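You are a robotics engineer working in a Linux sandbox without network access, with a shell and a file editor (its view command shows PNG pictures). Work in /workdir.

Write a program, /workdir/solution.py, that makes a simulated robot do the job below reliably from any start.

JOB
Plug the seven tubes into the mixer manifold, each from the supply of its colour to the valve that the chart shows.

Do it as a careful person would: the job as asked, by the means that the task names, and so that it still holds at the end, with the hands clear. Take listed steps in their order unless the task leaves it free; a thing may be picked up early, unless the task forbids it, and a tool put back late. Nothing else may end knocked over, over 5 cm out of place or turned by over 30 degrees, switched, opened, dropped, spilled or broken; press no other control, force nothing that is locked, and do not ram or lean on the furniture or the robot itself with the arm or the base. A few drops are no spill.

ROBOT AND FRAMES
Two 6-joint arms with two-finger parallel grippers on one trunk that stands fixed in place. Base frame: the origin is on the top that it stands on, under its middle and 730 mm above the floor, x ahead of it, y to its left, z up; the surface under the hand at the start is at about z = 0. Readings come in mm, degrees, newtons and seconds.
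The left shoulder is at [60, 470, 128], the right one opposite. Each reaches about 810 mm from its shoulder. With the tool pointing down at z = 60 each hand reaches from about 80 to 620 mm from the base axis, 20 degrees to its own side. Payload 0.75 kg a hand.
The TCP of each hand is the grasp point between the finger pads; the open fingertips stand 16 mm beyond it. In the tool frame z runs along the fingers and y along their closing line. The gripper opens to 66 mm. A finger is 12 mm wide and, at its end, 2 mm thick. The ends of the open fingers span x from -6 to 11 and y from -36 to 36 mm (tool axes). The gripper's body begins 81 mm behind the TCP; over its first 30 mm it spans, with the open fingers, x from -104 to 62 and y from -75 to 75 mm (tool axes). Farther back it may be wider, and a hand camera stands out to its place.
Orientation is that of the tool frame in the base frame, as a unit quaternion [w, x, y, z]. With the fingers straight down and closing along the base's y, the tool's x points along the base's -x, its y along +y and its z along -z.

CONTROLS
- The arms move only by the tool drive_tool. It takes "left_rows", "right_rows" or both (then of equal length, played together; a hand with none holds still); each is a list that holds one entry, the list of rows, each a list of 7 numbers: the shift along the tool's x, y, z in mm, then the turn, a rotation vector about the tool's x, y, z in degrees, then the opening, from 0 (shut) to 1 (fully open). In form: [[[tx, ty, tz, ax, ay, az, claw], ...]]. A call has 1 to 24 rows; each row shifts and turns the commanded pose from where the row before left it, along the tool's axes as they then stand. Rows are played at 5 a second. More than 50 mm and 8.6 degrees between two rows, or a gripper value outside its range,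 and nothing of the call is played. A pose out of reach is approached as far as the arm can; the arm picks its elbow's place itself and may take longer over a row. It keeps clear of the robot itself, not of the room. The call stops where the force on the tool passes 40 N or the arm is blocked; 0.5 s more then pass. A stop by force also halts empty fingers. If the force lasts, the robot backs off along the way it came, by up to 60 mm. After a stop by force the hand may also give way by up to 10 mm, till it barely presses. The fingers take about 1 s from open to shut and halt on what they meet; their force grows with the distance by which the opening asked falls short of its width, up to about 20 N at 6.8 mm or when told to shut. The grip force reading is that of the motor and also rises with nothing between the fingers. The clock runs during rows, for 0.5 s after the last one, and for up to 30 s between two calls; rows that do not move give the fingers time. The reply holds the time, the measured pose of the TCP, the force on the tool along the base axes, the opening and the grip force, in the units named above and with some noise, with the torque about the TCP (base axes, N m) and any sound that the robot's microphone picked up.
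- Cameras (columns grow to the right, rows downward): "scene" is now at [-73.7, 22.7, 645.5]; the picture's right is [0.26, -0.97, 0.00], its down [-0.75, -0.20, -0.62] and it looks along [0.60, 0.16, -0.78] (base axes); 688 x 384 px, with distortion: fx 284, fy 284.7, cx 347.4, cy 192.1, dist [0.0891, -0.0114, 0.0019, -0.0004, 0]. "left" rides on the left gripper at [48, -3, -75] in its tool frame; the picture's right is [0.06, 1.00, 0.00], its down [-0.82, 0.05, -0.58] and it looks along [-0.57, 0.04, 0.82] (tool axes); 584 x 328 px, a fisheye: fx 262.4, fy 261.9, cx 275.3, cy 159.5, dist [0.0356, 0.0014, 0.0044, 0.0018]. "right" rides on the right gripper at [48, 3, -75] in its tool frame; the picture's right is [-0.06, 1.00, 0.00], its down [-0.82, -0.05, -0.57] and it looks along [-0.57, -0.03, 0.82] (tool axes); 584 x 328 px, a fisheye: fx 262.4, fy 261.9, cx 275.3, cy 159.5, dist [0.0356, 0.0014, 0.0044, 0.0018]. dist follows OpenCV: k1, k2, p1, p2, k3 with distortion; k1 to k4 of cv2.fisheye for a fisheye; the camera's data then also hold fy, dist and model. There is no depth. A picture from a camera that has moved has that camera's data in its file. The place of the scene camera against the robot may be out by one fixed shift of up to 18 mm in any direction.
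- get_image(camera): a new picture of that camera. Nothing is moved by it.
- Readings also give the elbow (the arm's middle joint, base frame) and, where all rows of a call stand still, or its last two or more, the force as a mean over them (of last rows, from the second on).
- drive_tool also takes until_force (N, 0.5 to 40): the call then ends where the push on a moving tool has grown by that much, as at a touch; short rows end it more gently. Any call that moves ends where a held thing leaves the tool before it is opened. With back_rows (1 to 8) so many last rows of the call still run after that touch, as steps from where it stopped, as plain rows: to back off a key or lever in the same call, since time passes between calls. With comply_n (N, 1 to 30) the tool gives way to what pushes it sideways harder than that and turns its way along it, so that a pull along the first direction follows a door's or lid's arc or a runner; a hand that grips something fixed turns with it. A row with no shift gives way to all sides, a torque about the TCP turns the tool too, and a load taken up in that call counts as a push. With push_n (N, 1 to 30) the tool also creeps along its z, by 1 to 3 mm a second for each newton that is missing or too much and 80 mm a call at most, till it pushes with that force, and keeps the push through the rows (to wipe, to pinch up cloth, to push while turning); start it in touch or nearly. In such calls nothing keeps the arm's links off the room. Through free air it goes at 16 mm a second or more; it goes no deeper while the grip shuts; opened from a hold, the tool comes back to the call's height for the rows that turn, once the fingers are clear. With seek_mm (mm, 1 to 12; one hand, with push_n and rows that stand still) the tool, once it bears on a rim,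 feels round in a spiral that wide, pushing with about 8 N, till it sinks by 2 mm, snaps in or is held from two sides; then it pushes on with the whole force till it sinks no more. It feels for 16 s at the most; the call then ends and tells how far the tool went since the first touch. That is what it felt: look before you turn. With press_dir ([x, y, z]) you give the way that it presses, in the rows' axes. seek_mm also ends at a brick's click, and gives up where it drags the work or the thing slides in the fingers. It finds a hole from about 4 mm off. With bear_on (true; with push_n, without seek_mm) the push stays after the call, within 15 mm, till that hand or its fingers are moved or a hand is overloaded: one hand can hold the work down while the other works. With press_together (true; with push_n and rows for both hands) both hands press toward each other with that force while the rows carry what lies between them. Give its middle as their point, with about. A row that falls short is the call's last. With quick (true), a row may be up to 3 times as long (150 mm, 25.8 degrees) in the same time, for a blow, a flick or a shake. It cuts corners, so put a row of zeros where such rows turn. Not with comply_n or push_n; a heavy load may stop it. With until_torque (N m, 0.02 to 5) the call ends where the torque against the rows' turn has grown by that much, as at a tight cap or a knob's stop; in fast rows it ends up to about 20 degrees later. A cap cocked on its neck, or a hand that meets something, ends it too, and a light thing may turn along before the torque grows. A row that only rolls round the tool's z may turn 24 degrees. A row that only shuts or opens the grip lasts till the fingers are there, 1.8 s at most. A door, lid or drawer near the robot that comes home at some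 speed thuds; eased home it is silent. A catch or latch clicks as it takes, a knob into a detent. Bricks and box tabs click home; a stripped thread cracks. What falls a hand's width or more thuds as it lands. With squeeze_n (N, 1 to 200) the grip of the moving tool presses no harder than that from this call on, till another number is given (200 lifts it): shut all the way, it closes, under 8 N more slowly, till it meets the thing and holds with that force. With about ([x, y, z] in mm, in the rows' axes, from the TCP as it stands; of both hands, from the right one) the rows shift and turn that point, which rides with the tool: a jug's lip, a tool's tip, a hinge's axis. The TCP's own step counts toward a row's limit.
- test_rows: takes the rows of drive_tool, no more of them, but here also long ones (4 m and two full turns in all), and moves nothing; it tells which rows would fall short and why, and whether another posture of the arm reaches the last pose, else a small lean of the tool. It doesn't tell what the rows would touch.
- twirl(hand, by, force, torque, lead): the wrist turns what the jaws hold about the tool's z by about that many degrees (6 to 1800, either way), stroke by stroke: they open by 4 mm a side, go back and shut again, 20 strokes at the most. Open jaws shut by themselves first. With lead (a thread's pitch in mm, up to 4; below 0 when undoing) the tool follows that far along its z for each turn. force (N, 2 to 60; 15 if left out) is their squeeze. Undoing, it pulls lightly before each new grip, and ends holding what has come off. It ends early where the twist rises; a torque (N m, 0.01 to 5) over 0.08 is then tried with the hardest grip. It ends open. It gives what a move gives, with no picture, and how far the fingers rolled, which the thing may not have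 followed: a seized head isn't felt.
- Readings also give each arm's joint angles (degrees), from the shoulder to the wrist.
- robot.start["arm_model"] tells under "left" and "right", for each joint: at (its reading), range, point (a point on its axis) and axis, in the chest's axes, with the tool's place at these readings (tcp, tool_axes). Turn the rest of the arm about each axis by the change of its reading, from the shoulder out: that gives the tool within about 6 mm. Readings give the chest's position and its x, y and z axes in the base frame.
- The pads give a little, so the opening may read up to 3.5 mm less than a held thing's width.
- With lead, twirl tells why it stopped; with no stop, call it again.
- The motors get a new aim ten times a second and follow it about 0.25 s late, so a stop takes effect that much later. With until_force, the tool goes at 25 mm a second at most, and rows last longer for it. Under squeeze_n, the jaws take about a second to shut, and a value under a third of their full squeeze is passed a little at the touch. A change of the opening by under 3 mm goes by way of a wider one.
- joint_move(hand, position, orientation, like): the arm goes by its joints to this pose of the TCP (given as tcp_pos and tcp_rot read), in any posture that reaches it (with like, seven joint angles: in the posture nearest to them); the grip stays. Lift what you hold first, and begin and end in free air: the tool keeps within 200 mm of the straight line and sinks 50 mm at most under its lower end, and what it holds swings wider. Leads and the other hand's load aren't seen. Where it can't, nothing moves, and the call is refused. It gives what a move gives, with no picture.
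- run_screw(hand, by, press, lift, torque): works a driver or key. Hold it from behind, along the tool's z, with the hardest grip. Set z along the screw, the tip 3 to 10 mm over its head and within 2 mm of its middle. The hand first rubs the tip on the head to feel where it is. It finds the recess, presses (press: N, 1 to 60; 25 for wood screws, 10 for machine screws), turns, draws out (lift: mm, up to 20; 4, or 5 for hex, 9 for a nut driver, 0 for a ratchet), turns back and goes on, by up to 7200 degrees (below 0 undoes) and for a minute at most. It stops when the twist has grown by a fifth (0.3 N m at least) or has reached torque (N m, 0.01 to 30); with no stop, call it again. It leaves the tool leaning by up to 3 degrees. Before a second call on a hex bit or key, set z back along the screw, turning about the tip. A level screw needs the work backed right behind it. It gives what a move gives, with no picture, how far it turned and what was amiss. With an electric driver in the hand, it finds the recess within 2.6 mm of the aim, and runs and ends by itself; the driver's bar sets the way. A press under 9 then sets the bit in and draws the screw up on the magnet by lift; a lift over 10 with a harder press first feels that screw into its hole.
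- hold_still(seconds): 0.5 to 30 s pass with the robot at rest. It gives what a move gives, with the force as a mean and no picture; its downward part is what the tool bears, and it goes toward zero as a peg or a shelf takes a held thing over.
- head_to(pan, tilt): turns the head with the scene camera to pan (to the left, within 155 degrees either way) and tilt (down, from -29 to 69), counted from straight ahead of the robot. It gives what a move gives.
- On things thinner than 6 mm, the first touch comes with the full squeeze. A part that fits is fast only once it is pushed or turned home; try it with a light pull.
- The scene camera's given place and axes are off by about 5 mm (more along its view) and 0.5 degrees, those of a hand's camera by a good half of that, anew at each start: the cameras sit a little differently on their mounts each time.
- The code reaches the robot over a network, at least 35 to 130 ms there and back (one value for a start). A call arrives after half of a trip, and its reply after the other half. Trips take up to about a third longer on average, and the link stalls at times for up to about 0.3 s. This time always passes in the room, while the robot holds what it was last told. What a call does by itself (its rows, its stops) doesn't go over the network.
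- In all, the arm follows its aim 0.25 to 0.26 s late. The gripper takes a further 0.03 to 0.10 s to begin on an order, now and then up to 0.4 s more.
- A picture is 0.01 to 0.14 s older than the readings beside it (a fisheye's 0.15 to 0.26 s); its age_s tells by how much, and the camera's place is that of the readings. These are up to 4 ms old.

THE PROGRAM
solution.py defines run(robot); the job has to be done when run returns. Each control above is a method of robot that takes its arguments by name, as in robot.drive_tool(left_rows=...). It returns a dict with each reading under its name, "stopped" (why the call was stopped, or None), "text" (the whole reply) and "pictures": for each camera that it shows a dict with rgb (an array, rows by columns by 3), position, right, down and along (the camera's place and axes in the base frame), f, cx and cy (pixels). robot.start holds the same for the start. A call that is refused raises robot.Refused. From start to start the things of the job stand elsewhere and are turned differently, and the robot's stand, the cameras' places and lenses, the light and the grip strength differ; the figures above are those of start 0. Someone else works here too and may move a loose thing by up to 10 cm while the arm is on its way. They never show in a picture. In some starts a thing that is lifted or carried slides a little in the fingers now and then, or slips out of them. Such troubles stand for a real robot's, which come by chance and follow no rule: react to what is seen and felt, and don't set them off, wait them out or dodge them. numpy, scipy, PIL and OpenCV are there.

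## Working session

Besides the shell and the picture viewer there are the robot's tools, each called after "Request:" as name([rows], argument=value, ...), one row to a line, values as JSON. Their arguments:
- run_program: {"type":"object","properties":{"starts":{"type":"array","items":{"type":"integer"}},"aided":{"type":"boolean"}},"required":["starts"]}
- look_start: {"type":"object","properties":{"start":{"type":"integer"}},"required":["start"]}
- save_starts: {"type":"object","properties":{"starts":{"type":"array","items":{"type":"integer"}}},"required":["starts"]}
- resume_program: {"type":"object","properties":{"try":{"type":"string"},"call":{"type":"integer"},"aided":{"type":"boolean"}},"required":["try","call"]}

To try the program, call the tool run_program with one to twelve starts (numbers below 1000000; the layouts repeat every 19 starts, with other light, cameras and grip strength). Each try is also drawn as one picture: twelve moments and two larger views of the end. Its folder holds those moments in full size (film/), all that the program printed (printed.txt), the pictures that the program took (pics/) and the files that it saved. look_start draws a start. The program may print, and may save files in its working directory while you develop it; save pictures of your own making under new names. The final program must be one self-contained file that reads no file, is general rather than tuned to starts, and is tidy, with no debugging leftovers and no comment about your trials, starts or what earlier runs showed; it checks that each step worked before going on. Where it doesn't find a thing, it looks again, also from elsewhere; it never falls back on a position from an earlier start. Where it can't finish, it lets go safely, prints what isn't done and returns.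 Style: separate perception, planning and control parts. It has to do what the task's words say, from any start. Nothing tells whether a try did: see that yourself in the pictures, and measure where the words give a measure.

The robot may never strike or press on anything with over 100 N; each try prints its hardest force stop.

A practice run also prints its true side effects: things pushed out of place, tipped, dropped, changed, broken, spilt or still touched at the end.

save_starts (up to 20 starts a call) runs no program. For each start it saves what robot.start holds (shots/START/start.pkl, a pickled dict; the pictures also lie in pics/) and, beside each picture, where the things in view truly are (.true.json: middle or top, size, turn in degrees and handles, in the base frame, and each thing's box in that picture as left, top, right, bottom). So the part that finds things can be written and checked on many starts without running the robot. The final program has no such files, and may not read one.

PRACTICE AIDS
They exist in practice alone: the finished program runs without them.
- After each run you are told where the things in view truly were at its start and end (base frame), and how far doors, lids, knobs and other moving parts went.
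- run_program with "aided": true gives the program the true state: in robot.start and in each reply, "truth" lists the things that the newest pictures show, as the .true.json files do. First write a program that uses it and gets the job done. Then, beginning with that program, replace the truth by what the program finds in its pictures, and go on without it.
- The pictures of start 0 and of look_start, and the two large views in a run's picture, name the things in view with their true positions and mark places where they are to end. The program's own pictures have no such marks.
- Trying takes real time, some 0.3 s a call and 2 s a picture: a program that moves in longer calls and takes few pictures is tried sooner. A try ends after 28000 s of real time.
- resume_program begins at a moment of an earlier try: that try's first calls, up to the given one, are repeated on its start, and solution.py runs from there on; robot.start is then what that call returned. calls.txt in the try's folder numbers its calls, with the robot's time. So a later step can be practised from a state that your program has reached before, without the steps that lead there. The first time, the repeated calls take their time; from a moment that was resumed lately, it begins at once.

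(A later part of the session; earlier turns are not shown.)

```bash
cd /workdir && ls && ls src dev runs && wc -l src/* && cat src/00_head.py
```

```text
__pycache__
dev
pics
runs
shots
solution.py
src
start0
v
dev:
base0.py
build.sh
c1.py
cal.pkl
cam0.py
dbg.py
e1.py
e2.py
e3.py
e4.py
e5.py
e6.py
e7.py
ex0.py
kin0.py
last.sh
lib.py
mont.py
show.py
sol.pkl
t1.py
t10.py
t2.py
t3.py
t4.py
t5.py
t6.py
t7.py
t8.py
t9.py
x1.py

runs:
002_start1
003_start0
004_start0
005_start0
006_start0
007_start0
008_start0
009_start0
010_start0
010_start1
010_start2
010_start3
010_start5
010_start6
010_start7
010_start8
011_start0

src:
00_head.py
10_camera.py
11_manifold.py
12_chart.py
13_tubes.py
14_plug.py
30_kinematics.py
31_calibration.py
32_room.py
33_grips.py
50_arm.py
60_job.py
  132 src/00_head.py
  113 src/10_camera.py
  114 src/11_manifold.py
   32 src/12_chart.py
  100 src/13_tubes.py
  115 src/14_plug.py
   56 src/30_kinematics.py
   22 src/31_calibration.py
  109 src/32_room.py
   84 src/33_grips.py
   99 src/50_arm.py
  272 src/60_job.py
 1248 total
"""Plugs seven tubes into the mixer manifold as its chart shows.

Each tube is first laid out on the free table in front of the manifold. The left hand takes one
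plug at a slant, so that its camera looks along the plug, and presses it into the supply; the
other plug then hangs toward the robot, where it is taken in the same way and pressed into the
valve. Lengths are in mm and angles in degrees.
"""
import copy
import re
from dataclasses import dataclass
from functools import cached_property
from itertools import product

import cv2
import numpy as np
from scipy import ndimage
from scipy.optimize import least_squares, linear_sum_assignment
from scipy.spatial import cKDTree
from scipy.spatial.transform import Rotation

# ======================================================================================
# Geometry
# ======================================================================================

X, Y, Z = np.eye(3)


class Setback(Exception):
    """A step did not work; the job goes on from what is then seen."""


def unit(v):
    v = np.asarray(v, float)
    return v / np.maximum(np.linalg.norm(v, axis=-1, keepdims=True), 1e-9)


def turn(axis, degrees):
    return cv2.Rodrigues(unit(axis) * np.radians(degrees))[0]


def turn_by(vector):
    return Rotation.from_rotvec(vector, degrees=True).as_matrix()


def turn_vector(rotation):
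    return Rotation.from_matrix(rotation).as_rotvec(degrees=True)


def heading(degrees):
    a = np.radians(degrees)
    return np.stack([np.cos(a), np.sin(a), np.zeros_like(a)], -1)


def bearing(v):
    return np.degrees(np.arctan2(v[..., 1], v[..., 0]))


def wrap(degrees):
    return (degrees + 180.0) % 360.0 - 180.0


def angle_between(a, b):
    return np.degrees(np.arccos(np.clip(np.sum(unit(a) * unit(b), -1), -1, 1)))


def turn_onto(a, b):
    """The smallest rotation that takes direction a to direction b."""
    return turn(np.cross(a, b), angle_between(a, b))


def ramp(value, zero, one):
    return np.clip((value - zero) / (one - zero), 0, 1)


def length(v):
    return np.linalg.norm(v, axis=-1)


def level(v, z=0.0):
    return np.asarray(v, float) * [1, 1, 0] + z * Z


@dataclass
class Pose:
    p: np.ndarray
    R: np.ndarray

    def __call__(self, points):
        return np.asarray(points, float) @ self.R.T + self.p

    def __mul__(self, other):
        return Pose(self(other.p), self.R @ other.R)

    def inverse(self):
        return Pose(-self.R.T @ self.p, self.R.T)

    def local(self, points):
        return (np.asarray(points, float) - self.p) @ self.R

    def shifted(self, by):
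        return Pose(self.p + by, self.R)


# ======================================================================================
# The things of the job
# ======================================================================================

# Manifold frame: origin in the middle of its top, x from the valves to the supplies.
SUPPLY, VALVE = 0, 1
SOCKETS = np.array([[[x, 38.0 * (3 - i), 0.0] for i in range(7)] for x in (36.0, -36.0)])
RING_RADIUS, HOLE_RADIUS = 14.1, 4.2
MANIFOLD_HEIGHT = 32.0
MANIFOLD_HALF = np.array([74.0, 139.0])

# A finger as its camera sees it, in the tool frame, with y counted from the pad.
FINGER_OUTLINE = [(7.5, 0, 17), (17, 24, -33), (24, 27, -42), (24, 60, -72), (-9, 0, -72), (-7, 0, -25),
                  (-2.5, 0, 17)]

# Chart frame: origin on the table under the fourth disc, x up the sheet.
DISCS = np.array([[[x, 51.0 * (3 - i), 0.0] for i in range(7)] for x in (221.0, 86.0)])
CHART_SLOPE, CHART_LENGTH, CHART_SIDES = 59.0, 310.0, (-186.0, 233.0)

# Colours relative to the grey of the table.
PAINTS = {"brown": (0.63, 0.39, 0.27), "white": (1.27, 1.27, 1.25), "yellow": (1.25, 1.03, 0.22),
          "green": (0.40, 0.92, 0.48), "orange": (1.30, 0.65, 0.20), "blue": (0.28, 0.58, 1.10),
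          "red": (1.15, 0.28, 0.26)}
COLOURS = list(PAINTS)

# A plug's frame: origin in the middle of its eight-sided body, z toward the pin, y across flats.
BODY_HALF, BODY_RADIUS, PIN_TIP, SLEEVE_END = 11.0, 7.5, 25.0, -19.0
TUBE_RADIUS, PLUG_SPACING = 3.0, 238.0
TUBE_OPENING, PLUG_OPENING = 20.0, 28.0
```

```bash
cd /workdir && cat src/10_camera.py src/11_manifold.py src/12_chart.py
```

```text
# ======================================================================================
# Perception
# ======================================================================================

def sample(image, uv):
    """Bilinear image values at pixel positions of any shape."""
    flat = uv.reshape(-1, 2).astype(np.float32)
    count = len(flat)
    grid = np.resize(flat, (-(-count // 1024), 1024, 2))
    values = cv2.remap(image, grid, None, cv2.INTER_LINEAR)
    return values.reshape((-1,) + image.shape[2:])[:count].reshape(uv.shape[:-1] + image.shape[2:])


def blur(image, sigma):
    return cv2.GaussianBlur(image.astype(np.float32), (0, 0), sigma)


class View:
    """A picture with the model of its camera."""

    def __init__(self, picture):
        self.rgb = np.asarray(picture["rgb"], np.uint8)
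        u, _, vt = np.linalg.svd(np.array([picture[k] for k in ("right", "down", "along")], float).T)
        self.pose = Pose(np.array(picture["position"], float), u @ vt)
        self.focal = np.array([picture["f"], picture.get("fy", picture["f"])], float)
        self.centre = np.array([picture["cx"], picture["cy"]], float)
        self.dist = np.resize(np.append(picture.get("dist", []), np.zeros(5)), 5)
        self.fisheye = picture.get("model") == "fisheye"
        self.clear = np.pad(np.ones(np.array(self.rgb.shape[:2]) - 4, np.float32), 2)

    def project(self, points):
        x, y, z = np.moveaxis(self.pose.local(points), -1, 0)
        d = self.dist
        if self.fisheye:
            r = np.hypot(x, y) + 1e-9
            t = np.arctan2(r, z)
            t2 = t * t
            k = t * (1 + t2 * (d[0] + t2 * (d[1] + t2 * (d[2] + t2 * d[3])))) / r
            a, b = x * k, y * k
        else:
            z = np.maximum(z, 0.5 * np.hypot(x, y))
            x, y = x / z, y / z
            r2 = x * x + y * y
            k = 1 + r2 * (d[0] + r2 * (d[1] + r2 * d[4]))
            a = x * k + 2 * d[2] * x * y + d[3] * (r2 + 2 * x * x)
            b = y * k + d[2] * (r2 + 2 * y * y) + 2 * d[3] * x * y
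        return np.stack([a, b], -1) * self.focal + self.centre

    def hide_fingers(self, tool, width):
        corners = np.array(FINGER_OUTLINE + FINGER_OUTLINE[:1]) + width / 2 * Y
        outline = np.concatenate([np.linspace(a, b, 8) for a, b in zip(corners, corners[1:])])
        for side in (1, -1):
            polygon = [np.round(self.project(tool(outline * [1, side, 1]))).astype(np.int32)]
            cv2.fillPoly(self.clear, polygon, 0)
            cv2.polylines(self.clear, polygon, True, 0, 7)
        rows, columns = np.indices(self.clear.shape)
        self.clear[np.hypot(columns - self.centre[0], rows - self.centre[1]) > 1.15 * self.focal[0]] = 0

    def riding(self, mount):
        """The same picture with the tool frame as its frame and nothing hidden."""
        view = copy.copy(self)
        view.balanced, view.tints = self.balanced, self.tints
        view.pose, view.clear = mount, np.ones_like(self.clear)
        return view

    def sees(self, points):
        return sample(self.clear, self.project(points)) > 0.99

    def at(self, image, points):
        return sample(image, self.project(points))

    @cached_property
    def balanced(self):
        """The picture without its colour cast, scaled so that the table nearby is about 1."""
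        rgb = blur(self.rgb, 0.6)
        pixels = rgb[(self.clear > 0) & (rgb.min(-1) > 40) & (rgb.max(-1) < 250)]
        rgb /= np.median(pixels / pixels.mean(-1, keepdims=True), axis=0)
        value = rgb.max(-1)
        typical = np.percentile(value[self.clear > 0], 75)
        table = (np.ptp(rgb, axis=-1) < 0.12 * value) & (value > 0.55 * typical) & (self.clear > 0)
        light = (blur(value * table, 14) + 0.02 * typical) / (blur(table, 14) + 0.02)
        return (rgb / light[..., None]).astype(np.float32)

    @cached_property
    def tints(self):
        """For each colour, a picture of how much each pixel looks like it (0 to 1)."""
        hue, saturation, value = cv2.split(cv2.cvtColor(self.balanced, cv2.COLOR_RGB2HSV))
        chroma = saturation * value
        spans = {"red": (-15, 9), "orange": (14, 32), "yellow": (40, 60), "green": (100, 160), "blue": (200, 235)}
        tints = {name: ramp(np.abs(wrap(hue - (a + b) / 2)), (b - a) / 2 + 6, (b - a) / 2)
                 * ramp(saturation, 0.06, 0.45) * ramp(chroma, 0.04, 0.1) for name, (a, b) in spans.items()}
        tints["blue"] *= ramp(chroma, 0.13, 0.25)

        # Brown has the hue of orange and brass that of yellow; both are duller.
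        vivid = ramp(value + 0.7 * chroma, 1.0, 1.2)
        if self.fisheye:
            vivid = np.maximum(vivid, ramp(saturation, 0.63, 0.72) * ramp(chroma, 0.2, 0.35))
        orange, yellow = (cv2.dilate(blur(vivid * (tints[name] > 0.3), 0.6), np.ones((5, 5)))
                          for name in ("orange", "yellow"))
        tints["brown"] = np.minimum(tints["orange"] * (1.2 if self.fisheye else 3), 1) * (1 - orange)
        tints["orange"] *= orange
        tints["yellow"] *= 0.2 + 0.8 * yellow

        around = cv2.morphologyEx(blur(value, 1), cv2.MORPH_OPEN, np.ones((41, 41) if self.fisheye else (9, 9)))
        tints["white"] = ramp(value - np.maximum(around, 0.95), 0.06, 0.25) * ramp(saturation, 0.2, 0.1)
        return tints


def level_grid(x_range, y_range, z, step):
    xs, ys = np.meshgrid(np.arange(*x_range, step), np.arange(*y_range, step), indexing="ij")
    return np.stack([xs, ys, np.full(xs.shape, z)], -1).astype(float)


# ---- The manifold ----

def find_manifold(view):
    """Searches the whole table for the two rows of rings; None if they are not in view."""
    step = 2.0
    grid = level_grid((60, 720), (-400, 640), MANIFOLD_HEIGHT, step)
    uv = view.project(grid)
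    top = sample(blur(view.rgb, 0.6), uv)
    radius = np.hypot(*np.mgrid[-10:11, -10:11]) * step
    ring = blur((radius > HOLE_RADIUS) & (radius < RING_RADIUS), 0.7)
    light = np.log(top.max(-1) + 15)
    match = np.pad(cv2.matchTemplate(light, ring, cv2.TM_CCOEFF_NORMED), 10)
    match = blur(cv2.dilate(np.clip(match, 0, 1) ** 3 * sample(view.clear, uv), np.ones((3, 3))), 0.8)
    best, pose = 2.5, None
    for yaw in np.arange(-90, 90, 1.5):
        R = turn(Z, yaw)
        offsets = np.round(SOCKETS.reshape(-1, 3) @ R.T / step).astype(int)
        votes = sum(np.roll(match, (-i, -j), (0, 1)) for i, j, _ in offsets)
        if votes.max() > best:
            best, pose = votes.max(), Pose(grid[np.unravel_index(votes.argmax(), votes.shape)], R)
    if pose is None:
        return None
    colourful = np.ptp(ring_colours(view, pose), axis=-1).mean(-1)
    if colourful[VALVE] > colourful[SUPPLY]:
        pose = Pose(pose.p, pose.R @ turn(Z, 180))
    return fit_manifold(view, pose, (), (15.0, 0.4))


def ring_colours(view, pose):
    return np.median(view.at(view.balanced, pose(SOCKETS[:, :, None] + 9.5 * heading(np.arange(0, 360, 20)))), axis=2)


def track_manifold(view, guess, supplies, taken, reach):
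    """Finds the manifold in a hand's picture within reach of a guess; colours tell the rings apart."""
    spokes = heading(np.arange(22.5, 360, 45))
    spots = SOCKETS[:, :, None] + np.multiply.outer([10.5, 17.5], spokes)[:, None, None]
    paints = np.array([[PAINTS[name] for name in supplies], [PAINTS["white"]] * 7])[:, :, None]
    shifts = level_grid((-reach, reach + 1), (-reach, reach + 1), 0, 3).reshape(-1, 3)
    wide = (-1, 0, 1) if reach > 15 else (0,)
    best, pose = 0.0, None
    for rise, yaw in product(wide, wide):
        turned = guess * Pose(10.0 * rise * Z, turn(Z, 4 * yaw))
        uv = view.project(turned(spots[:, None] + shifts[:, None, None, None]))
        ring, ground = sample(view.balanced, uv) + 0.05
        seen = sample(view.clear, uv).min(0)
        match = np.clip(np.log(ring.max(-1) / ground.max(-1)), -0.3, 0.5) * ramp(angle_between(ring, paints), 22, 8)
        scores = ((match - 0.15) * seen).sum((1, 2, 3))
        if scores.max() > best:
            best, pose = scores.max(), Pose(turned(shifts[scores.argmax()]), turned.R)
    for slack in ((20.0, 6.0),) * 2 if reach > 15 else ((3.0, 0.3),):
        pose = pose and fit_manifold(view, pose, taken, slack)
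    return pose


def ring_outline(taken):
    """Points on the rings' borders, with the directions that lead from ring to dark."""
    points, outward = [], []
    for socket in np.ndindex(2, 7):
        spokes = heading(np.arange(0, 360, 10))
        points.append(SOCKETS[socket] + RING_RADIUS * spokes)
        outward.append(spokes)
        if socket not in taken:
            points.append(SOCKETS[socket] + HOLE_RADIUS * spokes[::3])
            outward.append(-spokes[::3])
    return np.concatenate(points), np.concatenate(outward)


def fit_manifold(view, guess, taken, slack):
    """Fits the ring borders near a guess; slack is how far (mm, degrees) that is trusted."""
    points, outward = ring_outline(taken)
    rgb = blur(view.rgb, 0.6)
    light = rgb.max(-1) + 0.5 * np.maximum(rgb[..., 0] - rgb[..., 2], 0)

    def profile(pose, base, offsets):
        uv = view.project(pose(base[..., None, :] + offsets[:, None] * outward[:, None]))
        return uv, sample(light, uv), sample(view.clear, uv).min(-1) > 0.99

    shifts = level_grid((-3, 4), (-3, 4), 0, 1.5).reshape(-1, 3)
    _, values, seen = profile(guess, points + shifts[:, None], np.array([-2.0, 2.0]))
    contrast = np.clip(np.log((values[..., 0] + 10) / (values[..., 1] + 10)), -0.3, 0.5)
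    x = np.append(shifts[(contrast * seen).sum(-1).argmax()], np.zeros(3))
    pivot = points[seen.any(0)].mean(0) if seen.any() else np.zeros(3)

    def moved(x):
        R = turn_by(x[3:])
        return guess * Pose(x[:3] + pivot - R @ pivot, R)

    rows = np.arange(len(points))
    for span in (4.0, 3.0, 2.5, 2.5):
        uv, values, seen = profile(moved(x), points, np.linspace(-span, span, 21))
        fall = values[:, :-2] - values[:, 2:]
        k = fall[:, 1:-1].argmax(1) + 1
        a, b, c = fall[rows, k - 1], fall[rows, k], fall[rows, k + 1]
        part = np.clip(0.5 * (a - c) / np.minimum(a - 2 * b + c, -1e-3), -1, 1)
        edge = uv[rows, k + 1] + part[:, None] * (uv[rows, k + 2] - uv[rows, k]) / 2
        along = view.project(moved(x)(points + np.cross(Z, outward))) - uv[:, 10]
        normal = unit(along[:, ::-1] * [1, -1])
        good = seen & (values[:, :3].mean(1) > 1.25 * values[:, -3:].mean(1) + 8)
        if good.sum() < 25:
            return None

        def misfit(x):
            return ((view.project(moved(x)(points[good])) - edge[good]) * normal[good]).sum(1)

        def residuals(x):
            r, soft = misfit(x), span / 5
            return np.concatenate([np.sign(r) * soft * np.sqrt(np.log1p((r / soft) ** 2)),
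                                   x[:3] / slack[0], x[3:] / slack[1]])

        x = least_squares(residuals, x, max_nfev=25).x
    agree = np.sum(np.abs(misfit(x)) < 0.9)
    return moved(x) if agree >= max(25, 0.25 * seen.sum()) else None


# ---- The chart ----

def name_colours(samples):
    """Gives each of seven colour samples a different one of the seven names."""
    logs = [np.log(np.array(c) + 0.15) for c in (samples, list(PAINTS.values()))]
    seen, known = (c - c.mean(0) for c in logs)
    return [COLOURS[i] for i in linear_sum_assignment(length(seen[:, None] - known) ** 2)[1]]


def read_chart(view):
    """The chart's pose and the colours that end at valves 1 to 7; None if it is not in view."""
    paper = blur(view.balanced.min(-1), 1.0)
    beside = np.array([[0, 0, 0], [0, 25.5, 0], [0, -25.5, 0]])

    def best(feet, yaws):
        found = []
        for yaw in yaws:
            R = turn(Z, yaw) @ turn(Y, -CHART_SLOPE)
            values = view.at(paper, feet[:, None, None, None] + (DISCS[:, :, None] + beside) @ R.T)
            blank = values[..., 1:].min(-1)
            scores = (np.clip(blank - values[..., 0], -0.1, 0.8) + 0.3 * ramp(blank, 0.6, 0.9)).sum((1, 2))
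            found.append((scores.max(), yaw, Pose(feet[scores.argmax()], R)))
        return max(found, key=lambda entry: entry[0])

    _, yaw, pose = best(level_grid((250, 800), (-250, 550), 0, 8).reshape(-1, 3), range(-36, 37, 4))
    score, _, pose = best(pose.p + level_grid((-10, 11), (-10, 11), 0, 2).reshape(-1, 3), range(yaw - 4, yaw + 5))
    spots = pose(DISCS[VALVE])
    valves = name_colours(view.at(view.balanced, spots))
    legible = all(view.at(view.tints[colour], spot) > 0.3 for colour, spot in zip(valves, spots) if colour != "white")
    return (pose, valves) if legible and score > 10 else None
```

```bash
cd /workdir && cat src/13_tubes.py src/14_plug.py
```

```text
# ---- Loose tubes ----

@dataclass
class Tube:
    """Points every 2 mm from plug to plug, and how well each was seen."""
    colour: str
    points: np.ndarray
    seen: np.ndarray

    def direction(self, i):
        return unit(self.points[min(i + 7, len(self.points) - 1)] - self.points[max(i - 7, 0)])

    @property
    def frame(self):
        a, b = self.points[[0, -1]]
        return Pose(level(self.points.mean(0)), turn(Z, bearing(b - a)))


def straightest_run(points, weights):
    """The frame of the tube-long strip that holds the most of these table points."""
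    best, frame = 0.0, None
    for angle in range(-90, 90, 3):
        R = turn(Z, angle)
        local = (points @ R)[:, :2]
        corner = local.min(0) - 12
        cells = np.round((local - corner) / 4).astype(int)
        found = np.zeros(cells.max(0) + 4)
        np.maximum.at(found, tuple(cells.T), weights)
        found = ndimage.maximum_filter1d(found, 5, axis=1) + 0.2 * found
        runs = ndimage.uniform_filter1d(found, 65, axis=0, mode="constant")
        if runs.max() > best:
            middle = corner + 4 * np.array(np.unravel_index(runs.argmax(), runs.shape))
            best, frame = runs.max(), Pose(R @ np.append(middle, 0), R)
    return frame


def tube_tint(view, colour, manifold, chart):
    """The colour's picture without what is printed on the chart and the manifold."""
    def rectangle(pose, xs, ys):
        corners = [(xs[i], ys[j], 0) for i, j in ((0, 0), (0, 1), (1, 1), (1, 0), (0, 0))]
        return pose(np.concatenate([np.linspace(a, b, 12) for a, b in zip(corners, corners[1:])]))

    margin = 4 if view.fisheye else 14
    outlines = [rectangle(chart, (8 - margin, CHART_LENGTH), np.add(CHART_SIDES, (-margin, margin)))]
    outlines += list(manifold(SOCKETS[SUPPLY, :, None] + (RING_RADIUS + margin / 2) * heading(np.arange(0, 360, 30))))
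    if colour == "white":
        outlines.append(rectangle(manifold, *np.outer(MANIFOLD_HALF + margin, (-1, 1))))
    tint = view.tints[colour].copy()
    for outline in outlines:
        cv2.fillPoly(tint, [np.clip(view.project(outline), -1e4, 1e4).astype(np.int32)], 0)
    return blur(tint, 1.5 if view.fisheye else 0.5)


def trace_tube(views, colour, frame, manifold, chart):
    """Follows a tube near the x axis of frame; two views or more also give its height."""
    heights = np.arange(3, 52, 2.0) if len(views) > 1 else [5.0]
    cells = frame(np.stack(np.meshgrid(np.arange(-200, 201, 2.0), np.arange(-45, 46, 1.0), heights,
                                       indexing="ij"), -1))
    tints = [tube_tint(view, colour, manifold, chart) for view in views]

    def evidence(points):
        seen = np.array([view.sees(points) for view in views])
        tint = np.array([view.at(tint, points) for view, tint in zip(views, tints)])
        return np.where(seen, tint, 1).min(0) * np.sqrt(seen.mean(0))

    gains = evidence(cells) - 0.002 * cells[..., 2]
    bend = -np.hypot(*np.meshgrid([0.1, 0, 0.1], [0.06, 0, 0.06]))
    for i in range(1, len(gains)):
        gains[i] += ndimage.grey_dilation(gains[i - 1], structure=bend, mode="nearest")
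    places = np.stack(np.indices(gains.shape[1:]), -1)
    path, cost = [], 0
    for gain, slab in zip(gains[::-1], cells[::-1]):
        place = np.unravel_index((gain - cost).argmax(), gain.shape)
        path.append(slab[place])
        jump = np.abs(places - place)
        cost = length(jump * [0.06, 0.1]) + 1e3 * (jump.max(-1) > 1)
    path = ndimage.gaussian_filter1d(np.array(path[::-1]), 3, axis=0, mode="nearest")
    along = np.append(0, np.cumsum(length(np.diff(path, axis=0))))
    path = np.column_stack([np.interp(np.arange(0, along[-1], 2.0), along, c) for c in path.T])

    seen = evidence(path)
    broad = np.minimum(*(evidence(path + side * frame.R[:, 1]) for side in (-4.5, 4.5)))
    count = int(PLUG_SPACING / 2)
    total = np.append(0, np.cumsum(np.minimum(seen, 0.5)))
    plugs = ndimage.uniform_filter1d(broad, 11)
    first = max(range(6, len(path) - count - 7),
                key=lambda i: total[i + count + 6] - total[i - 5] + 8 * (plugs[i] + plugs[i + count]))
    part = slice(first, first + count + 1)
    return Tube(colour, path[part], seen[part]) if np.mean(seen[part] > 0.2) > 0.2 else None


def find_tube(view, colour, manifold, chart):
    grid = level_grid((-20, 780), (-420, 630), 5.0, 2.0).reshape(-1, 3)
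    tint = view.at(tube_tint(view, colour, manifold, chart) * view.clear, grid)
    marked = tint > 0.15
    if marked.sum() < 30:
        return None
    return trace_tube([view], colour, straightest_run(grid[marked], tint[marked]), manifold, chart)


# ---- Plugs ----

def plug_edges():
    """Points on a plug's edges: place, direction, normals of the two faces, painted, sharp."""
    rows = []
    bands = [(z, BODY_RADIUS, 1, 1) for z in (-8.5, -3, 3, 8.5)]
    bands += [(-15, 4.3, 1, 0), (-22, 2.9, 1, 0), (-28, 2.9, 1, 0), (15, 3.7, 0, 0), (20, 3.7, 0, 0)]
    for angle in range(0, 360, 45):
        face, corner, next_face = heading(angle + np.array([0, 22.5, 45]))
        rows += [(z * Z + 1.082 * radius * corner, Z, face, next_face, painted, sharp)
                 for z, radius, painted, sharp in bands]
        across = np.cross(Z, face)
        rows += [(BODY_HALF * end + BODY_RADIUS * face + shift * across, across, face, end, 1, 1)
                 for end in (Z, -Z) for shift in (-1.5, 1.5)]
    return [np.array(column, np.float32) for column in zip(*rows)]


PLUG_EDGES = plug_edges()


def plug_scores(views, colour, places, turns, gap):
    """How well plugs at these poses match the edges and colours seen gap mm to either side."""
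    points, along, first, second, painted, sharp = PLUG_EDGES
    total = 0.0
    for view in views:
        to_eye = np.einsum("ni,nij->nj", view.pose.p - places, turns)[:, None] - points
        facing = ((to_eye * first).sum(-1) > 0).astype(int) + ((to_eye * second).sum(-1) > 0)
        n, k = np.nonzero((facing == 1) | ((facing == 2) & (sharp > 0)))
        outline, ray = facing[n, k] == 1, to_eye[n, k]
        outward = np.cross(along[k], unit(ray))
        weight = (0.3 + 0.7 * length(outward)) * np.where(outline, 1.0, 0.35 * ramp(gap, 1.2, 0.6))
        outward = unit(outward) * np.sign((outward * (first + second)[k]).sum(-1, keepdims=True))
        outward *= np.maximum(gap, length(ray) / view.focal[0])[:, None]
        pairs = np.einsum("nij,snj->sni", turns[n], [points[k] - outward, points[k] + outward]) + places[n]
        uv = view.project(pairs)
        (inner, outer), tint = sample(view.balanced, uv), sample(view.tints[colour], uv)
        step = length(inner - outer) / (length(inner + outer) / 2 + 0.2)
        edge = step / (step + 0.15)
        if colour == "white":
            fits = ramp(np.ptp(inner, axis=-1) / (inner.max(-1) + 0.01), 0.3, 0.15) * ramp(inner.max(-1), 0.3, 0.55)
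            match = 1.3 * edge * fits + 0.4 * tint[0] - 0.4 * outline * tint[1]
        else:
            match = edge * ramp(tint[0], 0, 0.4) + 0.6 * outline * (tint[0] - tint[1])
        match = np.where(painted[k] > 0, match, 0.5 * edge)
        seen = sample(view.clear, uv).min(0)
        total += np.bincount(n, weight * seen * match, len(places)) / np.bincount(n, weight, len(places))
    return total / len(views)


def fit_plug(views, colour, guesses, spread, doubt=None):
    """The best plug pose near the guesses, and its score.

    spread gives the first search steps along and about the plug's axes (mm, degrees);
    doubt(places, turns) is taken off the scores.
    """
    random = np.random.default_rng(0)
    places, turns = np.array([g.p for g in guesses]), np.array([g.R for g in guesses])
    for shrink in np.geomspace(1, 0.06, 14):
        parents = random.integers(len(places), size=300)
        steps = random.normal(size=(len(parents), 6)) * spread * shrink ** np.repeat([1, 0.75], 3)
        places = np.vstack([places, places[parents] + np.einsum("nij,nj->ni", turns[parents], steps[:, :3])])
        turns = np.vstack([turns, turns[parents] @ turn_by(steps[:, 3:])])
        scores = plug_scores(views, colour, places, turns, gap=2.2 * shrink)
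        order = np.argsort((doubt(places, turns) if doubt else 0) - scores)[:int(8 + 40 * shrink)]
        places, turns = places[order], turns[order]
    return Pose(places[0], turns[0]), scores[order[0]]


def plug_axes(pin, up=Z):
    y = unit(np.cross(pin, up))
    return np.stack([np.cross(y, unit(pin)), y, unit(pin)], -1)


def near(guess, scales):
    """A doubt that grows with the distance from guess, along and about its axes."""
    def doubt(places, turns):
        errors = np.hstack([guess.local(places), turn_vector(guess.R.T @ turns)]) / scales
        return 0.02 * (np.sqrt(1 + errors ** 2) - 1).sum(-1)
    return doubt


def find_hanging_plug(views, colour, socket):
    """Searches all places where the free plug of a tube that stands in socket can be."""
    grid = np.stack(np.meshgrid(*[np.arange(-220, 221, 4.0)] * 2, np.arange(8, 150, 4.0)), -1).reshape(-1, 3)
    reach = length(grid - 70 * Z)
    grid = grid[(length(level(grid)) > 70) & (reach < 215)] + level(socket)
    for view in views:
        marks = view.tints[colour]
        if colour == "white":
            value = view.balanced.min(-1)
            marks = cv2.morphologyEx(blur(value, 1), cv2.MORPH_GRADIENT, np.ones((21, 21))) * 3 * (value > 0.5)
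        grid = grid[view.at(blur(marks, 2) * view.clear, grid) > 0.45]
    if not len(grid):
        return None, 0.0
    outward = unit(level(grid - socket))
    found = []
    for tilt in np.radians((25, 50, 75)):
        for part in np.array_split(np.arange(len(grid)), len(grid) // 2000 + 1):
            turns = plug_axes(np.sin(tilt) * outward[part] - np.cos(tilt) * Z)
            found += zip(plug_scores(views, colour, grid[part], turns, gap=2.5), grid[part], turns)
    found.sort(key=lambda entry: -entry[0])
    fits = []
    while found and len(fits) < 3:
        close = [length(p - found[0][1]) < 12 for _, p, _ in found[:3000]]
        guesses = [Pose(p, R) for (_, p, R), is_close in zip(found, close) if is_close][:10]
        fits.append(fit_plug(views, colour, guesses, (2, 2, 2.5, 12, 12, 20)))
        found = [entry for entry, is_close in zip(found, close) if not is_close]
    return max(fits, key=lambda fit: fit[1])


def find_held_plug(views, colour, guess):
    """Between the pads a plug can only slide and pitch."""
    return fit_plug(views, colour, [guess], (2, 0.4, 2, 0.3, 7, 0.5), near(guess, (5, 1, 2, 1, 8, 2)))
```

```bash
cd /workdir && cat src/30_kinematics.py src/31_calibration.py src/32_room.py
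```

```text
# ======================================================================================
# Planning
# ======================================================================================

class Kinematics:
    """A six-joint arm with a ball wrist, elbow up."""

    def __init__(self, start, side):
        model = start["arm_model"][side]
        point, at = np.array(model["point"], float), model["at"]
        self.shoulder = point[1] + np.round(start["chest position"])
        self.sense = np.sign(model["axis"][0][2])
        self.lengths = np.linalg.norm(np.diff([point[1], point[3], point[5], model["tcp"]], axis=0), axis=1)
        upper = turn(Z, -self.sense * at[0]) @ (point[3] - point[1])
        self.crank = np.degrees(np.arctan2(upper[0], upper[2])) - at[1]
        self.limits = np.delete(model["range"], 2, axis=0)

    def pose(self, q):
        waist = turn(Z, self.sense * q[0])
        upper, fore = waist @ turn(Y, q[1] + self.crank), waist @ turn(Y, q[1] + q[2])
        R = fore @ turn(Z, self.sense * q[3]) @ turn(Y, q[4]) @ turn(Z, self.sense * q[5])
        return Pose(self.shoulder + self.lengths @ [upper[:, 2], fore[:, 2], R[:, 2]], R)

    def joints(self, pose):
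        a, b, c = self.lengths
        wrist = pose.p - c * pose.R[:, 2] - self.shoulder
        d = np.clip(np.linalg.norm(wrist), 50, a + b - 0.01)
        slope = angle_between(wrist, Z)
        upper = slope - np.degrees(np.arccos((a * a + d * d - b * b) / (2 * a * d)))
        fore = slope + np.degrees(np.arccos((b * b + d * d - a * a) / (2 * b * d)))
        W = (turn(Z, bearing(wrist)) @ turn(Y, fore)).T @ pose.R
        return np.array([self.sense * bearing(wrist), upper - self.crank, fore - upper + self.crank,
                         self.sense * bearing(W[:, 2]), angle_between(W[:, 2], Z),
                         self.sense * bearing(W[2] * [-1, 1, 1])])

    def margin(self, pose):
        """Degrees left to the nearest joint limit, stretched elbow or straight wrist."""
        q = self.joints(pose)
        return min((q - self.limits[:, 0]).min(), (self.limits[:, 1] - q).min(),
                   q[2] - self.crank - 15, q[4] - 10)


def grip_axes(pin, side, slant):
    """Tool axes for a plug whose pin points along pin, with the hand slanted toward side."""
    pin = unit(pin)
    side = unit(side - np.dot(side, pin) * pin)
    c, s = np.cos(np.radians(slant)), np.sin(np.radians(slant))
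    z, x = c * pin - s * side, -s * pin - c * side
    return np.column_stack([x, np.cross(z, x), z])


def upright_axes(camera_bearing, lean=0.0):
    """Fingers down, the camera on the given side of them; they lean toward it by lean."""
    return turn(Z, camera_bearing) @ turn(Y, -lean) @ np.diag([1.0, -1.0, -1.0])


def calibrate(model, mount, sightings, manifold, known):
    """Joint offsets, camera mount and manifold pose that agree best with the sightings.

    A sighting is the joint readings and the camera's pose against the manifold. With known,
    the manifold's pose is trusted.
    """
    trust = np.array([1.0 if known else 0.2, 0.4, 0.4, 3, 3, 3] + [2.5] * 3 + [0.25] * 3
                     + ([3, 3, 1, 0.4, 0.4, 0.5] if known else [20, 20, 1, 0.5, 0.5, 3]))

    def unpack(x):
        return (x[:6], Pose(x[6:9], turn_by(x[9:12])) * mount,
                Pose(manifold.p + x[12:15], turn_by(x[15:]) @ manifold.R))

    def misfits(x):
        offsets, camera, board = unpack(x)
        errors = [(board * seen * camera.inverse()).inverse() * model.pose(q + offsets) for q, seen in sightings]
        return np.array([np.append(e.p, 3 * turn_vector(e.R)) for e in errors])

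    x = least_squares(lambda x: np.append(misfits(x) / 0.3, x / trust), np.zeros(18), loss="soft_l1", f_scale=2).x
    return (*unpack(x), length(misfits(x)))


def box_distance(points, low, high):
    beyond = np.maximum(np.asarray(low) - points, points - np.asarray(high))
    return length(np.maximum(beyond, 0)) + np.minimum(beyond.max(-1), 0)


def hand_balls(width):
    """Balls (x, y, z, radius in the tool frame) that fill the hand."""
    finger = np.array([(-0.5, 1, 15, 2), (5.5, 1, 15, 2), (2.5, 2, 6, 5), (2.5, 5, -4, 8), (3, 9, -18, 11),
                       (8, 14, -42, 17), (0, 22, -72, 21)]) + [0, width / 2, 0, 0]
    body = [(0, -28, -98, 30), (0, 28, -98, 30), (50, 0, -80, 16), (-82, 0, -108, 29), (-45, 0, -115, 24),
            (0, 0, -145, 36), (0, 0, -200, 42)]
    return np.vstack([finger, finger * [1, -1, 1, 1], body])


def tube_balls(points):
    """Balls along a tube, from pin to pin."""
    ends = [points[i] + np.outer([5, 10, 16, 22], unit(points[i] - points[j])) for i, j in ((0, 5), (-1, -6))]
    points = np.vstack([points, *ends])
    in_plug = length(points[:, None] - [end[0] for end in ends]).min(1) < 14
    return np.column_stack([points, np.where(in_plug, BODY_RADIUS, TUBE_RADIUS)])


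def bent_tube(first, second):
    """The likely course of a tube between two plug poses."""
    t = np.linspace(0, 1, 100)[:, None]
    a, b = first(SLEEVE_END * Z), second(SLEEVE_END * Z)
    for handle in range(30, 160, 4):
        c, d = a - handle * first.R[:, 2], b - handle * second.R[:, 2]
        curve = (1 - t) ** 3 * a + 3 * t * (1 - t) * ((1 - t) * c + t * d) + t ** 3 * b
        if length(np.diff(curve, axis=0)).sum() > PLUG_SPACING + 2 * SLEEVE_END:
            break
    return np.vstack([np.linspace(first.p, a, 10), curve, np.linspace(b, second.p, 10)])


class Room:
    """What is known of the bench: the fixtures, and where each tube lies or is plugged."""

    LIMITS = np.array([(-60, -400, -1e3), (680, 615, 1e3)])

    def __init__(self):
        self.manifold = self.chart = None
        self.supplies, self.valves = [], []
        self.courses = {}
        self.plugged = {}

    def socket_of(self, colour, row):
        return row, (self.supplies, self.valves)[row].index(colour)

    def seat(self, socket):
        """The pose of a plug that is home in the socket."""
        return self.manifold * Pose(SOCKETS[socket] + BODY_HALF * Z, plug_axes(-Z, X))

    def solid_distance(self, points):
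        half = np.append(MANIFOLD_HALF, 0)
        distances = [
            -box_distance(points, *self.LIMITS),
            box_distance(self.manifold.local(points), -half - 80 * Z, half),
            box_distance(self.chart.local(points), (-100, CHART_SIDES[0], -200), (CHART_LENGTH, CHART_SIDES[1], 5)),
            length(points[..., :2]) - 50,
            box_distance(np.abs(points), (0, 365, -50), (165, 575, 80))]
        return np.min(distances, axis=0)

    def tube_distance(self, points, skip=()):
        balls = [tube_balls(course) for colour, course in self.courses.items() if colour not in skip]
        if not balls:
            return np.full(np.shape(points)[:-1], 1e3)
        balls = np.vstack(balls)
        distance, nearest = cKDTree(balls[:, :3]).query(points)
        return distance - balls[nearest, 3]

    def clearances(self, tools, width, skip=()):
        """For each tool pose, the hand's distance from solid things and from tubes."""
        balls = hand_balls(width)
        centres, radii = np.array([tool(balls[:, :3]) for tool in tools]), balls[:, 3]
        above = np.where(radii > 15, centres[..., 2], 1e3)
        return ((np.minimum(self.solid_distance(centres), above) - radii).min(1),
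                (self.tube_distance(centres, skip) - radii).min(1))


def straight_path(model, start, goal, step=30.0):
    """Poses along a straight line, with the wrist's joints turning evenly."""
    q0, q1 = model.joints(start), model.joints(goal)
    count = int(max(length(goal.p - start.p) / step, np.abs(q1 - q0).max() / 12)) + 1
    while True:
        path = [Pose(start.p + t * (goal.p - start.p), model.pose(q0 + t * (q1 - q0)).R)
                for t in np.linspace(0, 1, count + 1)]
        swing = max(length(turn_vector(a.R.T @ b.R)) for a, b in zip(path, path[1:])) / min(7.5, step / 2)
        if swing <= 1:
            return path[1:]
        count = int(count * swing) + 1


def plan_route(room, model, start, goal, width):
    """A path that goes up, across and down as far as needed to keep the hand clear."""
    need = np.minimum(np.min(room.clearances([start, goal], width), axis=0) - 3, 25)
    routes = []
    for top in (0, 70, 120, 170, 220, 270, 320):
        stops = [start] + [Pose(level(end.p, top), end.R) for end in (start, goal) if end.p[2] < top - 10] + [goal]
        path = [pose for a, b in zip(stops, stops[1:]) for pose in straight_path(model, a, b) + [b]]
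        places = np.array([pose.p for pose in path])
        wanted = np.min([need[i] + 0.15 * length(places - end.p) for i, end in enumerate((start, goal))], axis=0)
        slack = min((np.min(room.clearances(path, width), axis=0) - np.minimum(wanted, 25)).min(),
                    5 * min(map(model.margin, path)))
        if slack >= 0:
            return path
        routes.append((slack, path))
    return max(routes, key=lambda route: route[0])[1]
```

```bash
cd /workdir && cat src/33_grips.py src/50_arm.py
```

```text
def view_pose(mount, eye, target, top):
    """The tool pose from which its camera at eye sees target between the fingertips."""
    along = unit(target - eye)
    right = unit(np.cross(along, top))
    axes = np.column_stack([right, np.cross(along, right), along]) @ turn(X, -10)
    return Pose(eye, axes) * mount.inverse()


def plug_grip(slant, depth, side=X, along=-1.0):
    """The tool in a plug's frame: the fingertips reach depth mm past the plug's axis."""
    R = grip_axes(Z, side, slant)
    return Pose(along * Z - depth * side - R @ FINGER_OUTLINE[0], R)


TABLE_GRIP = plug_grip(slant=41, depth=BODY_RADIUS)


def straight_course(place):
    return place(np.outer(np.linspace(-0.5, 0.5, 25), (PLUG_SPACING + 2 * PIN_TIP) * X) + BODY_RADIUS * Z)


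def plan_stage(room, colour):
    """Where to lay a tube in front of the manifold so that the plug at its +x end can be taken."""
    places = [Pose(np.array([x, room.manifold.p[1] + y, 0.0]), turn(Z, angle))
              for x, y, angle in product(range(70, 260, 10), range(-100, 1, 20), (80, 90, 100, 110))]
    courses = np.array([straight_course(place) for place in places])
    tools = [place * Pose(PLUG_SPACING / 2 * X + BODY_RADIUS * Z, plug_axes(X)) * TABLE_GRIP for place in places]
    solid, loose = room.clearances(tools, 30, [colour])
    scores = (np.minimum(solid, 14) + np.minimum(loose, 14)
              + 0.7 * np.minimum(room.solid_distance(courses).min(1), 55)
              + 0.3 * np.minimum(room.tube_distance(courses, [colour]).min(1), 25)
              - [0.02 * length(place.p[:2] - (190, 130)) + 0.05 * abs(bearing(place.R[:, 0]) - 100) for place in places])
    return places[scores.argmax()]


def plan_aside(room, tube, bounds):
    """A free place beside the manifold, within the bounds in which the tubes lay at first."""
    places = [Pose(np.array([x, y, 0.0]), turn(Z, angle))
              for x, y, angle in product(range(150, 560, 30), range(-200, 590, 10), range(-30, 31, 10))]
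    courses = np.array([straight_course(place) for place in places])
    scores = (np.minimum(room.solid_distance(courses).min(1), 25)
              + np.minimum(room.tube_distance(courses, [tube.colour]).min(1), 25)
              - np.maximum(box_distance(courses[..., :2], *bounds), 0).max(1)
              - 0.04 * length(courses[:, 12] - tube.frame.p))
    return places[scores.argmax()]


def plan_tube_grip(room, model, tube, place):
    """The best way for one arm to carry a tube to place: score, grip, release, longer overhang."""
    about = wrap(bearing(place.p - room.manifold.p) - bearing(tube.frame.p - room.manifold.p))
    carries = [Pose(place.p, place.R @ turn(Z, flip)) * tube.frame.inverse() for flip in (0, 180)]
    carry = min(carries, key=lambda c: abs(wrap(bearing(c.R[:, 0]) - about)))
    middle = len(tube.points) // 2
    grips, costs, overhangs = [], [], []
    for i in range(middle - 42, middle + 43, 3):
        along = level(tube.direction(i))
        tips = level(tube.points[i], tube.points[i, 2] - 7 if tube.points[i, 2] > 9 else 0.0)
        for flip, lean, tilt in product((0, 180), (-30, -15, 0, 15, 30), (-14, 0, 14)):
            R = turn(along, tilt) @ upright_axes(bearing(along) + flip, lean)
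            grips.append(Pose(tips - R @ [2.5, 0, 17] + 5 * np.sin(np.radians(abs(lean))) * Z, R))
            costs.append(0.25 * abs(i - middle) + 0.15 * abs(lean) + 0.4 * abs(tilt) + 20 * (tube.seen[i] < 0.3))
            overhangs.append(2 * (middle + abs(i - middle)))
    solid, loose = room.clearances(grips, TUBE_OPENING, [tube.colour])
    scores = 2 * np.minimum(solid, 10) + 0.2 * np.minimum(solid, 25) + 2 * np.minimum(loose, 6) - costs
    for i in np.argsort(-scores):
        grip, release = grips[i], carry * grips[i]
        release = release.shifted(-(release(FINGER_OUTLINE[0])[2] - 5) * Z)
        if (min(model.margin(end.shifted(up * Z)) for end in (grip, release) for up in (0, 130)) > 4
                and abs(model.joints(grip)[5] - model.joints(release)[5]) < 200):
            return scores[i], grip, release, overhangs[i]
    return None


def lies_on(upper, lower):
    """Whether the first tube crosses on top of the second."""
    a, b = tube_balls(upper.points), tube_balls(lower.points)
    overlap = a[:, None, 3] + b[:, 3] - 2 - length(a[:, None, :2] - b[:, :2])
    i, j = np.nonzero(overlap > max(0, overlap.max() - 2))
    if not len(i):
        return False
    seen = [np.append(tube.seen, np.repeat(tube.seen[[0, -1]], 4)) for tube in (upper, lower)]
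    return np.mean(np.clip(a[i, 2] - b[j, 2], -6, 6) / 12 + seen[0][i] - seen[1][j]) > 0


# ======================================================================================
# Control
# ======================================================================================

class Arm:
    """Drives one arm to true poses, making up for its joints' offsets, sag and friction."""

    PLAY = np.array([0.12, 0.8, 0.5, 0.25, 0.3, 0.15])

    def __init__(self, robot, side, room):
        self.robot, self.side, self.room = robot, side, room
        self.model = Kinematics(robot.start, side)
        self.reading = robot.start
        self.offsets, self.sense = np.zeros(6), np.zeros(6)
        self.lead = np.array([0.0, -0.5, -0.1, 0.0, 0.0, 0.0])
        self.aim = self.goal = self.reported
        self.opening = min(self.width, 66.0)
        self.mount = self.reported.inverse() * View(self.picture()).pose

    def read(self, name):
        return np.array(self.reading[f"{self.side}_{name}"], float)

    @property
    def reported(self):
        return Pose(self.read("tcp_pos"), Rotation.from_quat(np.roll(self.read("tcp_rot"), -1)).as_matrix())

    @property
    def pose(self):
        return self.model.pose(self.model.joints(self.reported) + self.offsets)

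    @property
    def width(self):
        return float(self.read("width"))

    def picture(self):
        return self.robot.get_image(camera=self.side)["pictures"][self.side]

    def look(self):
        view = View(self.picture())
        view.pose = self.pose * self.mount
        view.hide_fingers(self.pose, self.width)
        return view

    def play(self, aims):
        """Commands these poses, one a row; returns what was heard meanwhile."""
        steps = [self.aim]
        for aim in aims:
            last = steps[-1]
            swing = turn_vector(last.R.T @ aim.R)
            count = int(max(length(aim.p - last.p) / 48, length(swing) / 8.4)) + 1
            steps += [Pose(last.p + t * (aim.p - last.p), last.R @ turn_by(t * swing))
                      for t in np.arange(1, count + 1) / count]
        heard = []
        for first in range(0, len(steps) - 1, 24):
            part = steps[first:first + 25]
            rows = [[*a.local(b.p).round(6).tolist(), *turn_vector(a.R.T @ b.R).round(6).tolist(), self.opening / 66.0]
                    for a, b in zip(part, part[1:])]
            self.reading = self.robot.drive_tool(**{f"{self.side}_rows": [rows]})
            self.aim = part[-1]
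            heard += re.findall(r"heard: (.*)", self.reading["text"])
            if self.reading["stopped"]:
                self.aim, self.goal = self.reported, self.pose
                raise Setback(f"the {self.side} arm was stopped: {self.reading['stopped']}")
        return " ".join(heard)

    def follow(self, path, rest=0):
        aims, before = [], self.model.joints(self.goal)
        for pose in path:
            q = self.model.joints(pose)
            self.sense = np.clip(self.sense + (q - before) / 0.05, -1, 1)
            aims.append(self.model.pose(q - self.offsets + self.lead + self.PLAY * self.sense))
            before = q
        self.goal = path[-1]
        return self.play(aims + aims[-1:] * rest)

    def move(self, *stops, step=30.0, rest=0):
        stops = (self.goal,) + stops
        return self.follow([pose for a, b in zip(stops, stops[1:]) for pose in straight_path(self.model, a, b, step)], rest)

    def travel(self, goal):
        self.follow(plan_route(self.room, self.model, self.goal, goal, max(self.width, self.opening)))

    def settle(self, within=0.7, tries=4):
        """Trims the command, in free air, until the tool rests at its goal."""
        for _ in range(tries):
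            error = self.model.joints(self.goal) - self.model.joints(self.pose)
            if length(self.goal.p - self.pose.p) < within and np.abs(error).max() < 0.8:
                return
            off = np.abs(error) > 0.05
            self.lead += 0.7 * error * off
            self.sense[off] = np.sign(error[off])
            self.follow([self.goal])

    def grip(self, opening):
        self.opening = opening
        self.play([self.aim] * 2)
        return self.width
```

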